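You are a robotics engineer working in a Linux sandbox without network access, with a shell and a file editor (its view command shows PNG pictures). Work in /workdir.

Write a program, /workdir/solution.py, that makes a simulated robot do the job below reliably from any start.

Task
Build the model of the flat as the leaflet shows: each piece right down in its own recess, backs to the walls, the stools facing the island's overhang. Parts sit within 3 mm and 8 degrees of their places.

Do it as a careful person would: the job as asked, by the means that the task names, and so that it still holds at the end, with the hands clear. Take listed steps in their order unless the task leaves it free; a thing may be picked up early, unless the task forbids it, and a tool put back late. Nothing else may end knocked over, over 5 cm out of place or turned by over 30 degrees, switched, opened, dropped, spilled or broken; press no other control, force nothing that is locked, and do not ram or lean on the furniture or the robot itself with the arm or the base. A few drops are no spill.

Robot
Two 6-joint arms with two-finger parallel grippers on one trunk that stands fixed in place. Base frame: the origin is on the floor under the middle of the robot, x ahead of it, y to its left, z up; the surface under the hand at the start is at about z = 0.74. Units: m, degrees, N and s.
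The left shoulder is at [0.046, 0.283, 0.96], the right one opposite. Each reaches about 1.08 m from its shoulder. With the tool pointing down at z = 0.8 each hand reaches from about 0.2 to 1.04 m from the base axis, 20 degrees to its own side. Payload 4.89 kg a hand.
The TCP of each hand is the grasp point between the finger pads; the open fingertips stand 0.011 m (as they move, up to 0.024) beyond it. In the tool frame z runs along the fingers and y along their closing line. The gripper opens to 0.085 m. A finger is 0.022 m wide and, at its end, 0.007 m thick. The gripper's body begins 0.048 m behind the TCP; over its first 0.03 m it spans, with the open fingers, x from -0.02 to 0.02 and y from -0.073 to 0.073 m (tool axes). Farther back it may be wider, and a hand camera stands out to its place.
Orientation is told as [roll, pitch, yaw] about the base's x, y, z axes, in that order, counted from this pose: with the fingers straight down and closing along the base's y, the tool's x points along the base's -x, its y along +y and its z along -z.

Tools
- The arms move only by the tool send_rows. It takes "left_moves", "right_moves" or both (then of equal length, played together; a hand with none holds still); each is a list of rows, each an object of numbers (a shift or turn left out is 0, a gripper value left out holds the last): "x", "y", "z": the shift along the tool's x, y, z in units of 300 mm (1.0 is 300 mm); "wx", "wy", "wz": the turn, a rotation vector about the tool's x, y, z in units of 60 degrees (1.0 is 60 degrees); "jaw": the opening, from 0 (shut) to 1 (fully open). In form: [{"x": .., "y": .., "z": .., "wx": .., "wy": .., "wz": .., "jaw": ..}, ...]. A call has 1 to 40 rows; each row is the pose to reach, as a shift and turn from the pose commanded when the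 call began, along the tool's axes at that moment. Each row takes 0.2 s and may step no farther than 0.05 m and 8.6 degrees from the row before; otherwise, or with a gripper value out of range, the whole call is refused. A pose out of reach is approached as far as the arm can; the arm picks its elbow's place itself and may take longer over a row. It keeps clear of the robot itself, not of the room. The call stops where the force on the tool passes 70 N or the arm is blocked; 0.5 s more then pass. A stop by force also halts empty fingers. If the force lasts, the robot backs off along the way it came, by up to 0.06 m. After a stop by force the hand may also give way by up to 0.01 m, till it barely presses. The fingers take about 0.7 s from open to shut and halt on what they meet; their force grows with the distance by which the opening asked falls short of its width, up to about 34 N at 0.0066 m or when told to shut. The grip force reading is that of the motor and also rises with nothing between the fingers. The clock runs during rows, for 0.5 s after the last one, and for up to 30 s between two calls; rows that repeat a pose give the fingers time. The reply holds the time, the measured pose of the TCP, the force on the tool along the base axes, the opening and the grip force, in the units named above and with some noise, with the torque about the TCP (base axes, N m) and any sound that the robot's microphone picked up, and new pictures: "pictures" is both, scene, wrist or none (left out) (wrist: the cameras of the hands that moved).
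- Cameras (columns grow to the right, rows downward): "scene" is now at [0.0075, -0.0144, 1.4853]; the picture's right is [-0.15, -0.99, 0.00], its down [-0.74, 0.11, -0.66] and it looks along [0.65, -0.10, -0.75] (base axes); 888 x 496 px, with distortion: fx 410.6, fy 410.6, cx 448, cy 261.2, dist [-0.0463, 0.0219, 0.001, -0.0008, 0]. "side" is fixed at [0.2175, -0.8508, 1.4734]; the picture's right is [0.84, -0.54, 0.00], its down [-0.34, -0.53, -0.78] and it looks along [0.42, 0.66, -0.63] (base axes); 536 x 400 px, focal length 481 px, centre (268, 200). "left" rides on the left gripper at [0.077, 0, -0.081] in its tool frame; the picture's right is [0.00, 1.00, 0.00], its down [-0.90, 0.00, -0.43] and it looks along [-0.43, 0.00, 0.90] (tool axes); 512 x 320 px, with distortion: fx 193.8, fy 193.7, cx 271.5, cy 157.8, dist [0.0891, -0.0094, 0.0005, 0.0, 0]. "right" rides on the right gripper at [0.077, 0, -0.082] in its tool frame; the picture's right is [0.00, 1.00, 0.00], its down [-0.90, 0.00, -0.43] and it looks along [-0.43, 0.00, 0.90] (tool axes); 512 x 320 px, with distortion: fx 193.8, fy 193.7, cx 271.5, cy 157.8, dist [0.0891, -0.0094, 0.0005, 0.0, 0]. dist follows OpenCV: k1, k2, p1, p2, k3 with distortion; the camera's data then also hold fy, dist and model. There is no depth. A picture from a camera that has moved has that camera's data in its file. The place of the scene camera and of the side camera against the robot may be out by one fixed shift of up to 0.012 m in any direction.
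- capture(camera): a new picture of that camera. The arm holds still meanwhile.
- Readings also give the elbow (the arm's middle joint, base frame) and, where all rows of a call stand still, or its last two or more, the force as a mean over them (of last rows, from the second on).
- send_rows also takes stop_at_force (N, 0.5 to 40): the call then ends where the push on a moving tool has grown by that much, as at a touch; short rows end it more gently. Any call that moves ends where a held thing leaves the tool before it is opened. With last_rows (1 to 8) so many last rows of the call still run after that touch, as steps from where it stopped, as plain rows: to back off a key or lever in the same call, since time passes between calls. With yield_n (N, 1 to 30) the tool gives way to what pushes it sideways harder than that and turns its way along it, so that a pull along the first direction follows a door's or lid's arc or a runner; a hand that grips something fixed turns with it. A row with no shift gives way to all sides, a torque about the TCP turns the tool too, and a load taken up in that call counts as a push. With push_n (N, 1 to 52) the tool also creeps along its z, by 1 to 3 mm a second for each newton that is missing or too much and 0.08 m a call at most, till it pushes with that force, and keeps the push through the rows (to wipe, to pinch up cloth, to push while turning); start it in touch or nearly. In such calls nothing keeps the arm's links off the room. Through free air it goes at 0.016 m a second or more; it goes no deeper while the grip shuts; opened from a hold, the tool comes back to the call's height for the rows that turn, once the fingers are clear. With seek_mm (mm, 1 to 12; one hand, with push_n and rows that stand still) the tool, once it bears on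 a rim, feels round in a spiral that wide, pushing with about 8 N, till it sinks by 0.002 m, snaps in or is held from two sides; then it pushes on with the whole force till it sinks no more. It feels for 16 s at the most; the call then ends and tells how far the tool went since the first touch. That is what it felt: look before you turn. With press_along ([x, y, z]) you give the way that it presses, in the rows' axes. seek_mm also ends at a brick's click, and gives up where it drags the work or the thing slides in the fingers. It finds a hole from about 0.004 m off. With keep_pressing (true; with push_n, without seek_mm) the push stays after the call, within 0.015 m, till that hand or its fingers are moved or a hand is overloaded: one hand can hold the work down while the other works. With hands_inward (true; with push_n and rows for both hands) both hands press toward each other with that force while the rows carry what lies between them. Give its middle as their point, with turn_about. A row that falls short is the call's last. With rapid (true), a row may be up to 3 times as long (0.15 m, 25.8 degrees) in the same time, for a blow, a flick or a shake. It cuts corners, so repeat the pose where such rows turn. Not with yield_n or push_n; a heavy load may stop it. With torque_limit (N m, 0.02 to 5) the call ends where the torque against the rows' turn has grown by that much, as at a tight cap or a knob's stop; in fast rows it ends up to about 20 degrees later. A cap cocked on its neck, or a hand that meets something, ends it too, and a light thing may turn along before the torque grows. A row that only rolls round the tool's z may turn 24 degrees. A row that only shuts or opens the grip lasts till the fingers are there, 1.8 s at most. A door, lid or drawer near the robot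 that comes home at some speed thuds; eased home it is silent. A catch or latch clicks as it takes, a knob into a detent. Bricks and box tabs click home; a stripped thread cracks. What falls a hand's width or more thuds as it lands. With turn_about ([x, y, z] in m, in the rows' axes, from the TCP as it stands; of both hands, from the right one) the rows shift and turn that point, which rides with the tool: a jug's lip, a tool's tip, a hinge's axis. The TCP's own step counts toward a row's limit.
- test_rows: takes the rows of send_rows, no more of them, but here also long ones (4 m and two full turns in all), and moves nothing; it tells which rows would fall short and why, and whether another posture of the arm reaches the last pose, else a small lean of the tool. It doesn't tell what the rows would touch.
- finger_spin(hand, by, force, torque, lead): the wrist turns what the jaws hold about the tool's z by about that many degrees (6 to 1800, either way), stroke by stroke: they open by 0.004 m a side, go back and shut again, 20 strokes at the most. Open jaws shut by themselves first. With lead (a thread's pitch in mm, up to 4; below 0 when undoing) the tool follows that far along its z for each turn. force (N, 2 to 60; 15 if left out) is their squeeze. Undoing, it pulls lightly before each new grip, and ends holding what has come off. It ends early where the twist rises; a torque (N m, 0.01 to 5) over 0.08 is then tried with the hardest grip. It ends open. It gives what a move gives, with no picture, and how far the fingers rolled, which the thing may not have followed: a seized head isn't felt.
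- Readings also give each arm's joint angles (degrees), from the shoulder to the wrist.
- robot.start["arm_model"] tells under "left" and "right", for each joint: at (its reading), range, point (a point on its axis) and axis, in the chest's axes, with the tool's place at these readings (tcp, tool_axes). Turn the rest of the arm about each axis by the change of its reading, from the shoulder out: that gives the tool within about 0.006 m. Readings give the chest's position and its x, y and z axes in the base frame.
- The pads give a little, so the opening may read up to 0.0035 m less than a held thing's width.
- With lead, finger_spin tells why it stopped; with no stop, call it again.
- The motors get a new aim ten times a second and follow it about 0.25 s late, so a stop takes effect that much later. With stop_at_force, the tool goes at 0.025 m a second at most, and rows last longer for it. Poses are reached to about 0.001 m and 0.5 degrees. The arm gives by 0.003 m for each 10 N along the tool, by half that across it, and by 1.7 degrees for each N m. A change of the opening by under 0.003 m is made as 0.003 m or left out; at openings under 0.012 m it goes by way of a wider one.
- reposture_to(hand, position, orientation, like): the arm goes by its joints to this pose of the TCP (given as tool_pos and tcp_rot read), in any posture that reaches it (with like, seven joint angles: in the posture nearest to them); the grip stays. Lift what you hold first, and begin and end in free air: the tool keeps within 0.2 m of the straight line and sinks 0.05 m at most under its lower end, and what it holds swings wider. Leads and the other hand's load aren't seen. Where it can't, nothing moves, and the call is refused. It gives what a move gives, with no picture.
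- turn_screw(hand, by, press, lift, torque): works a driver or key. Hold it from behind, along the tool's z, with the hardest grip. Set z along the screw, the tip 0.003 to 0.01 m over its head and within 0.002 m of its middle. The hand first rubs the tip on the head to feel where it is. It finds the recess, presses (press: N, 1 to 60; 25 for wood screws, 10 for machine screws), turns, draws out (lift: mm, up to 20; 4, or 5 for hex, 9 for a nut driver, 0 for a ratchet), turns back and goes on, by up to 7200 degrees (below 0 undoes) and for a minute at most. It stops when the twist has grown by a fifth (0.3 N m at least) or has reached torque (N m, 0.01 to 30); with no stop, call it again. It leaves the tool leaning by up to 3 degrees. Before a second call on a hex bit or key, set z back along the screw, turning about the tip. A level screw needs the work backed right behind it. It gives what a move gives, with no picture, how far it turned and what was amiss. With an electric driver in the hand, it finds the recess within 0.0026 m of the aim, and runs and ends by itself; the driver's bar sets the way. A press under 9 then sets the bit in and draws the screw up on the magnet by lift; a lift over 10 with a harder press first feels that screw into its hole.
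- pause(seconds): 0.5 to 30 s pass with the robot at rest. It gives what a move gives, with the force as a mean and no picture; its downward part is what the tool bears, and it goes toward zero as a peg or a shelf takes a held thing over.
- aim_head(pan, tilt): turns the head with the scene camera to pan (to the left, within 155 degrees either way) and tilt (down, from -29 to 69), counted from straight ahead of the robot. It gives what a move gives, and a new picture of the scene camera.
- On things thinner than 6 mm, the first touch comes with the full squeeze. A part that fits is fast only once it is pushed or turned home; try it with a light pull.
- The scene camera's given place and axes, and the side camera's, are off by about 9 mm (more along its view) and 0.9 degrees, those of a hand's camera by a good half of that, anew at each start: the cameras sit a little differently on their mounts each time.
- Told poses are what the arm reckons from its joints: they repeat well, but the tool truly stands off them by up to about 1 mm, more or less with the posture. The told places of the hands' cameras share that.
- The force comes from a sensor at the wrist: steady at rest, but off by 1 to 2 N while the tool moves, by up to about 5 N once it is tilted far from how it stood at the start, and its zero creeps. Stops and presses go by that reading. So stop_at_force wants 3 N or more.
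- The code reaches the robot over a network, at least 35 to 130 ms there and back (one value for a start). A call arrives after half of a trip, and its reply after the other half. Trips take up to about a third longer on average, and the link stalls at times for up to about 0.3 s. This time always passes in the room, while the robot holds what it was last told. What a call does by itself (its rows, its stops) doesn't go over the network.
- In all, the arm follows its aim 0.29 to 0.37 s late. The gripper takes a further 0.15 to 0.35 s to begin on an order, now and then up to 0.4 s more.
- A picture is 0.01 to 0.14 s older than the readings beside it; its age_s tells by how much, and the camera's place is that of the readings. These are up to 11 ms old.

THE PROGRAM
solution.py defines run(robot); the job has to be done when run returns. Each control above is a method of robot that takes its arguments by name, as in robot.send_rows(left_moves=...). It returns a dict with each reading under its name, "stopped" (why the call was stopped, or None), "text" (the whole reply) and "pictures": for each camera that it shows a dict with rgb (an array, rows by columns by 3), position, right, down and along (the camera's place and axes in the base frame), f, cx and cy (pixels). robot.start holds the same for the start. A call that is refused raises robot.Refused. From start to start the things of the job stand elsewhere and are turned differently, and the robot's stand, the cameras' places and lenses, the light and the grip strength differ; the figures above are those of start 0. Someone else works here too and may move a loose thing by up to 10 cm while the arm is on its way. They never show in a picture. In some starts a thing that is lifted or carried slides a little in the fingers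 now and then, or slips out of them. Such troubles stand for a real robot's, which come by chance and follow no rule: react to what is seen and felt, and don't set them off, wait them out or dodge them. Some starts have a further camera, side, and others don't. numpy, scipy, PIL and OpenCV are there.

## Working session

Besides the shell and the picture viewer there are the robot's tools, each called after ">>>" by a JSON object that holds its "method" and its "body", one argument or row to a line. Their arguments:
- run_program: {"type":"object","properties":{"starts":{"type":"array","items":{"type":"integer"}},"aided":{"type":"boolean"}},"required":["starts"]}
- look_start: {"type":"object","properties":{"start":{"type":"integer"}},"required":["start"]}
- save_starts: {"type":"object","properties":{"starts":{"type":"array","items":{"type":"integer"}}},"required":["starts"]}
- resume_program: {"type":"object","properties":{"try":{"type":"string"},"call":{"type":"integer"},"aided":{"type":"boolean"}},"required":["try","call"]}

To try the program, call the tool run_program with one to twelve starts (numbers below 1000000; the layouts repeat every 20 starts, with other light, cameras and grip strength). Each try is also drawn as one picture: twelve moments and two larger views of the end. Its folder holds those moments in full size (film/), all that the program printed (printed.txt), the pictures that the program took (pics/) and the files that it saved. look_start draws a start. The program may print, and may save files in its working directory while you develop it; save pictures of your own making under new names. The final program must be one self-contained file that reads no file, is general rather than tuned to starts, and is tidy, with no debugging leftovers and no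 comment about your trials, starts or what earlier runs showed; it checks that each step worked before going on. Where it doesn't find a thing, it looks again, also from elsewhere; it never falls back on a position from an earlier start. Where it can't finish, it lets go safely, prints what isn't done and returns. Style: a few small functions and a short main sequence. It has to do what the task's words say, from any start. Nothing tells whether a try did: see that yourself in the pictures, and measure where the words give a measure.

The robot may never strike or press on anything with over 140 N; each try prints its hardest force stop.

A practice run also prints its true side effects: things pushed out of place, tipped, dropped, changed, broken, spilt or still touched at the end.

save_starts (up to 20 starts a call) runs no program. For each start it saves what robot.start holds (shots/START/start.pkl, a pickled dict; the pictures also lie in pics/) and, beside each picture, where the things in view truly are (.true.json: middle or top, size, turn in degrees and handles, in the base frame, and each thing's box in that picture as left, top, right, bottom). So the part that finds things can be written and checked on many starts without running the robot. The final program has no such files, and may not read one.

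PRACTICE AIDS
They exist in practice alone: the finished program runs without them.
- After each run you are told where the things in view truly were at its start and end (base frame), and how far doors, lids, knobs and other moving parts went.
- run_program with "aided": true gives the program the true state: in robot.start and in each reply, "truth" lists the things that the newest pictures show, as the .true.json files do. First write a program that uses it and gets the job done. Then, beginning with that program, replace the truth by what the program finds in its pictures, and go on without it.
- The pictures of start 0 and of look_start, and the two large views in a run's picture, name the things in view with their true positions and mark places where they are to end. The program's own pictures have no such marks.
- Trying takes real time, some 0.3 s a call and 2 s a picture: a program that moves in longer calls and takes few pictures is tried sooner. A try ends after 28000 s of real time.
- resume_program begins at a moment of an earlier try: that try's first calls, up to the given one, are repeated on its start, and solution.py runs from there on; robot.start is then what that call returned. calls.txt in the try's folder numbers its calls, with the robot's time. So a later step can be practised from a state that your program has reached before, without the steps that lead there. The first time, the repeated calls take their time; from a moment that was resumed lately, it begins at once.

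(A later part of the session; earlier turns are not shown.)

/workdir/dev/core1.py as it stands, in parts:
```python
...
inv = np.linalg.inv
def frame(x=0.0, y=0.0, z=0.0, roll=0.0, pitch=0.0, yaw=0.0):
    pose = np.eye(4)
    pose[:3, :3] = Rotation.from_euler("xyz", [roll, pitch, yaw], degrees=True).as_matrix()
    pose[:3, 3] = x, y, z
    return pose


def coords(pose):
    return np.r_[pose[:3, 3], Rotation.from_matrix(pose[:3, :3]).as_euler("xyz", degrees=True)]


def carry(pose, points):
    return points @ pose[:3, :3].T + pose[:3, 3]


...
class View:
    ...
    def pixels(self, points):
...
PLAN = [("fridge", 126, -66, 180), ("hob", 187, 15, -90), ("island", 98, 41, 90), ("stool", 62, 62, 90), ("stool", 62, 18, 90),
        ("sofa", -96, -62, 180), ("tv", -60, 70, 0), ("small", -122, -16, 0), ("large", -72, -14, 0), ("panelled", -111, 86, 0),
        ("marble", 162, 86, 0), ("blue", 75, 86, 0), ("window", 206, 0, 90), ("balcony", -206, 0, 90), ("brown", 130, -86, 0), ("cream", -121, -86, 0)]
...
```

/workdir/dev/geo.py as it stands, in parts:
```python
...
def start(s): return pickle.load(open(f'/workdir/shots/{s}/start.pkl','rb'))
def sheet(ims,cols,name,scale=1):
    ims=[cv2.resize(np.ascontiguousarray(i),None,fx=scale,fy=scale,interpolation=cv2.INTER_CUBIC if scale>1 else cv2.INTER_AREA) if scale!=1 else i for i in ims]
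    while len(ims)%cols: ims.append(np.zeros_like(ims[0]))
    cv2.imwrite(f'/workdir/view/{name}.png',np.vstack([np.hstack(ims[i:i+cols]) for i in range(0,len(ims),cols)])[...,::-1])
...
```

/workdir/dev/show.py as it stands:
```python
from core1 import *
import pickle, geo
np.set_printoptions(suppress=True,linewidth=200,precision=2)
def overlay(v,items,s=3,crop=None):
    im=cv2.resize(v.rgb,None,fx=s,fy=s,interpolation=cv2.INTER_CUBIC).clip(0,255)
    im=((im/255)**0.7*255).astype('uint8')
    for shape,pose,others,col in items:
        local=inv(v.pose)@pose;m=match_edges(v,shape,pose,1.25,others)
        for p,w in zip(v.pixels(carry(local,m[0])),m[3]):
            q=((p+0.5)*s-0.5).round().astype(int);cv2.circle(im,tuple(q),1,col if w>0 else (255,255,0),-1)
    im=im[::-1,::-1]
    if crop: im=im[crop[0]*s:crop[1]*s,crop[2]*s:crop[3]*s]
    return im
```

View /workdir/view/a.png

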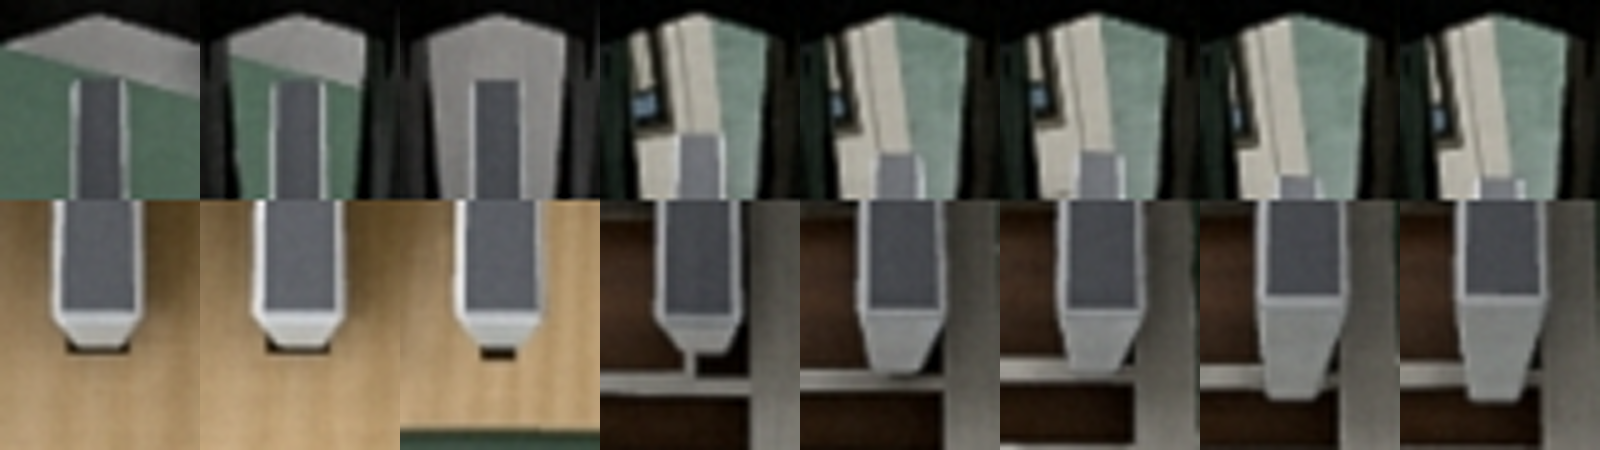

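```bash
cd /workdir/dev; python - <<'EOF'
from show import *
L=pickle.load(open('../runs/011_start0/log.pkl','rb'))
t,p,pose,w,m=L[-7];v=View(p,m);print(t)
P=pose@frame(-0.3,-0.1,-84.36)
def samp(X):
    uv=v.pixels(carry(inv(v.pose)@P,X)).astype('float32');return cv2.remap(v.rgb,uv[...,0],uv[...,1],cv2.INTER_CUBIC)
ys=np.arange(-5.5,5.6,0.25);xs=np.arange(-75,-45,1.)
X=np.stack(np.broadcast_arrays(xs[:,None],ys[None],80.),-1)
for y,c in zip(ys,samp(X).mean(0)): print(y,c.round(),end=' | ')
print()
xs=np.arange(-84,-75,0.25);ys=np.arange(-1.5,1.6,.5)
X=np.stack(np.broadcast_arrays(xs[None],ys[:,None],80.),-1)
for y,c in zip(xs,samp(X).mean(0)): print(y,c.round(),end=' | ')
print()
xs=np.arange(72,86,0.5)
X=np.stack(np.broadcast_arrays(xs[None],ys[:,None],80.),-1)
for y,c in zip(xs,samp(X).mean(0)): print(y,c.round(),end=' | ')
print();print(coords(inv(pose)@v.pose))
import json,glob
NAME={'fridge':'model fridge unit','hob':'model hob unit','island':'model island','stool':'model stool','sofa':'model sofa','tv':'model tv unit','large':'large model table','small':'small model table','panelled':'panelled model wall','blue':'blue model wall','marble':'marble model wall','window':'model window wall','balcony':'model balcony wall','cream':'cream model wall','base':'model base'}
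for s in range(20):
    T={}
    for f in glob.glob(f'../shots/{s}/pics/*.true.json'):
        for t in json.load(open(f))['things']: T[t['name']]=t
    b=T['model base'];B=frame(b['centre'][0]*1000,b['centre'][1]*1000,0,0,0,b['yaw']);out=[]
    for k,x,y,yaw in PLAN:
        if NAME.get(k) not in T: continue
        a=np.array(T[NAME[k]]['centre'][:2])*1000;c=carry(B,np.array([x,y,0]))[:2]
        d=[max(np.linalg.norm(q-[60,sg*420]) for q in (a,c)) for sg in(-1,1)]
        if d[0]>900: out.append(f'{k} R{d[0]:.0f} L{d[1]:.0f}')
    print(s,out)
EOF
```

```text
held
-5.5 [146. 121.  85.] | -5.25 [147. 122.  86.] | -5.0 [147. 123.  89.] | -4.75 [146. 123.  91.] | -4.5 [144. 124.  95.] | -4.25 [143. 126. 103.] | -4.0 [145. 133. 115.] | -3.75 [150. 142. 131.] | -3.5 [154. 151. 145.] | -3.25 [141. 141. 139.] | -3.0 [111. 113. 114.] | -2.75 [89. 91. 94.] | -2.5 [84. 86. 91.] | -2.25 [86. 88. 93.] | -2.0 [87. 90. 95.] | -1.75 [88. 91. 96.] | -1.5 [88. 91. 96.] | -1.25 [88. 91. 96.] | -1.0 [88. 91. 96.] | -0.75 [88. 91. 96.] | -0.5 [88. 91. 96.] | -0.25 [88. 91. 96.] | 0.0 [88. 90. 96.] | 0.25 [87. 90. 95.] | 0.5 [87. 90. 95.] | 0.75 [87. 90. 95.] | 1.0 [87. 90. 95.] | 1.25 [88. 90. 96.] | 1.5 [88. 91. 96.] | 1.75 [88. 91. 96.] | 2.0 [88. 91. 96.] | 2.25 [87. 90. 96.] | 2.5 [83. 86. 91.] | 2.75 [89. 91. 96.] | 3.0 [109. 112. 117.] | 3.25 [153. 155. 158.] | 3.5 [205. 205. 206.] | 3.75 [226. 223. 221.] | 4.0 [198. 193. 185.] | 4.25 [149. 139. 126.] | 4.5 [112.  99.  80.] | 4.75 [101.  85.  61.] | 5.0 [104.  85.  58.] | 5.25 [108.  88.  60.] | 5.5 [111.  90.  61.] | 
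-84.0 [183. 155. 114.] | -83.75 [184. 155. 114.] | -83.5 [184. 154. 114.] | -83.25 [183. 154. 114.] | -83.0 [183. 154. 116.] | -82.75 [185. 157. 120.] | -82.5 [176. 151. 116.] | -82.25 [145. 123.  93.] | -82.0 [91. 73. 47.] | -81.75 [58. 44. 24.] | -81.5 [66. 56. 42.] | -81.25 [100.  93.  82.] | -81.0 [144. 141. 133.] | -80.75 [172. 171. 165.] | -80.5 [171. 172. 167.] | -80.25 [172. 174. 169.] | -80.0 [173. 176. 172.] | -79.75 [171. 173. 171.] | -79.5 [177. 179. 179.] | -79.25 [188. 190. 191.] | -79.0 [192. 194. 197.] | -78.75 [180. 183. 187.] | -78.5 [158. 161. 165.] | -78.25 [121. 124. 129.] | -78.0 [ 93.  96. 101.] | -77.75 [90. 92. 97.] | -77.5 [89. 92. 97.] | -77.25 [ 91.  95. 100.] | -77.0 [ 91.  94. 100.] | -76.75 [91. 94. 99.] | -76.5 [ 91.  94. 100.] | -76.25 [ 91.  94. 100.] | -76.0 [ 91.  93. 100.] | -75.75 [91. 93. 99.] | -75.5 [91. 92. 99.] | -75.25 [90. 92. 99.] | 
72.0 [74. 76. 81.] | 72.5 [73. 75. 80.] | 73.0 [73. 75. 79.] | 73.5 [73. 75. 79.] | 74.0 [73. 76. 80.] | 74.5 [74. 76. 81.] | 75.0 [74. 76. 81.] | 75.5 [74. 76. 81.] | 76.0 [73. 75. 79.] | 76.5 [73. 75. 78.] | 77.0 [73. 75. 78.] | 77.5 [77. 79. 81.] | 78.0 [95. 96. 98.] | 78.5 [117. 117. 118.] | 79.0 [136. 135. 135.] | 79.5 [140. 139. 137.] | 80.0 [139. 138. 135.] | 80.5 [139. 138. 135.] | 81.0 [138. 137. 133.] | 81.5 [138. 137. 133.] | 82.0 [138. 138. 134.] | 82.5 [139. 138. 134.] | 83.0 [139. 137. 134.] | 83.5 [138. 137. 133.] | 84.0 [138. 136. 133.] | 84.5 [137. 136. 133.] | 85.0 [137. 136. 133.] | 85.5 [136. 135. 132.] | 
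[-83.41   0.11  88.42 154.77  -0.54  89.88]
0 ['panelled R966 L823', 'balcony R941 L717', 'cream R918 L685']
1 ['large R1000 L793', 'panelled R958 L820', 'balcony R923 L700']
2 ['panelled R977 L802', 'balcony R931 L676']
3 []
4 []
5 []
6 ['tv R905 L818', 'panelled R1077 L802', 'blue R934 L917', 'balcony R1029 L747', 'cream R981 L707']
7 []
8 []
9 []
10 ['panelled R998 L843', 'balcony R954 L747', 'cream R913 L703']
11 []
12 ['panelled R936 L751', 'balcony R904 L681']
13 ['panelled R959 L711', 'balcony R924 L604']
14 ['panelled R902 L754']
15 ['panelled R925 L846']
16 ['sofa R903 L600']
17 ['panelled R1014 L822', 'blue R935 L929', 'balcony R986 L717', 'cream R959 L672']
18 ['panelled R937 L788', 'balcony R901 L682']
19 ['panelled R935 L734', 'balcony R901 L652']
```

```bash
cd /workdir/dev; cat > tr.py <<'EOF'
import json,glob,numpy as np
NAME={'fridge':'model fridge unit','hob':'model hob unit','island':'model island','stool':'model stool','sofa':'model sofa','tv':'model tv unit','large':'large model table','small':'small model table','panelled':'panelled model wall','blue':'blue model wall','marble':'marble model wall','window':'model window wall','balcony':'model balcony wall','cream':'cream model wall','brown':'brown model wall','base':'model base'}
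KIND={v:k for k,v in NAME.items()}
def things(s):
    T={}
    for f in glob.glob(f'/workdir/shots/{s}/pics/*.true.json'):
        for t in json.load(open(f))['things']: T[(t['name'],tuple(t['centre']))]=t
    return [(KIND.get(t['name'],t['name']),t['centre'][0]*1000,t['centre'][1]*1000,t['foot_top_z'][t['name']=='model base']*1000,t['yaw']) for t in T.values()]
EOF
python - <<'EOF'
from show import *
from tr import *
ims=[]
for s in range(20):
    b=[t for t in things(s) if t[0]=='base'][0];B=frame(b[1],b[2],740,0,0,b[4]);v=View(geo.start(s)['pictures']['scene'])
    x,y=np.meshgrid(np.arange(-560,560,2.2),np.arange(330,-140,-2.2));X=np.stack([x,y,0*x],-1)
    uv=v.pixels(carry(inv(v.pose)@B,X)).astype('float32');im=cv2.remap(v.rgb,uv[...,0],uv[...,1],cv2.INTER_CUBIC).clip(0,255).astype('uint8')
    for xx in(-260,260): im[:,int((xx+560)/2.2)]=(255,0,0)
    im[int((330-102)/2.2),::3]=(255,0,0)
    ims.append(im)
geo.sheet(ims,3,'a')
print({t[0] for s in range(20) for t in things(s)})
EOF
```

```text
{'tv', 'island', 'sofa', 'panelled', 'cream', 'large', 'window', 'base', 'balcony', 'fridge', 'hob', 'marble', 'small', 'blue', 'stool'}
```

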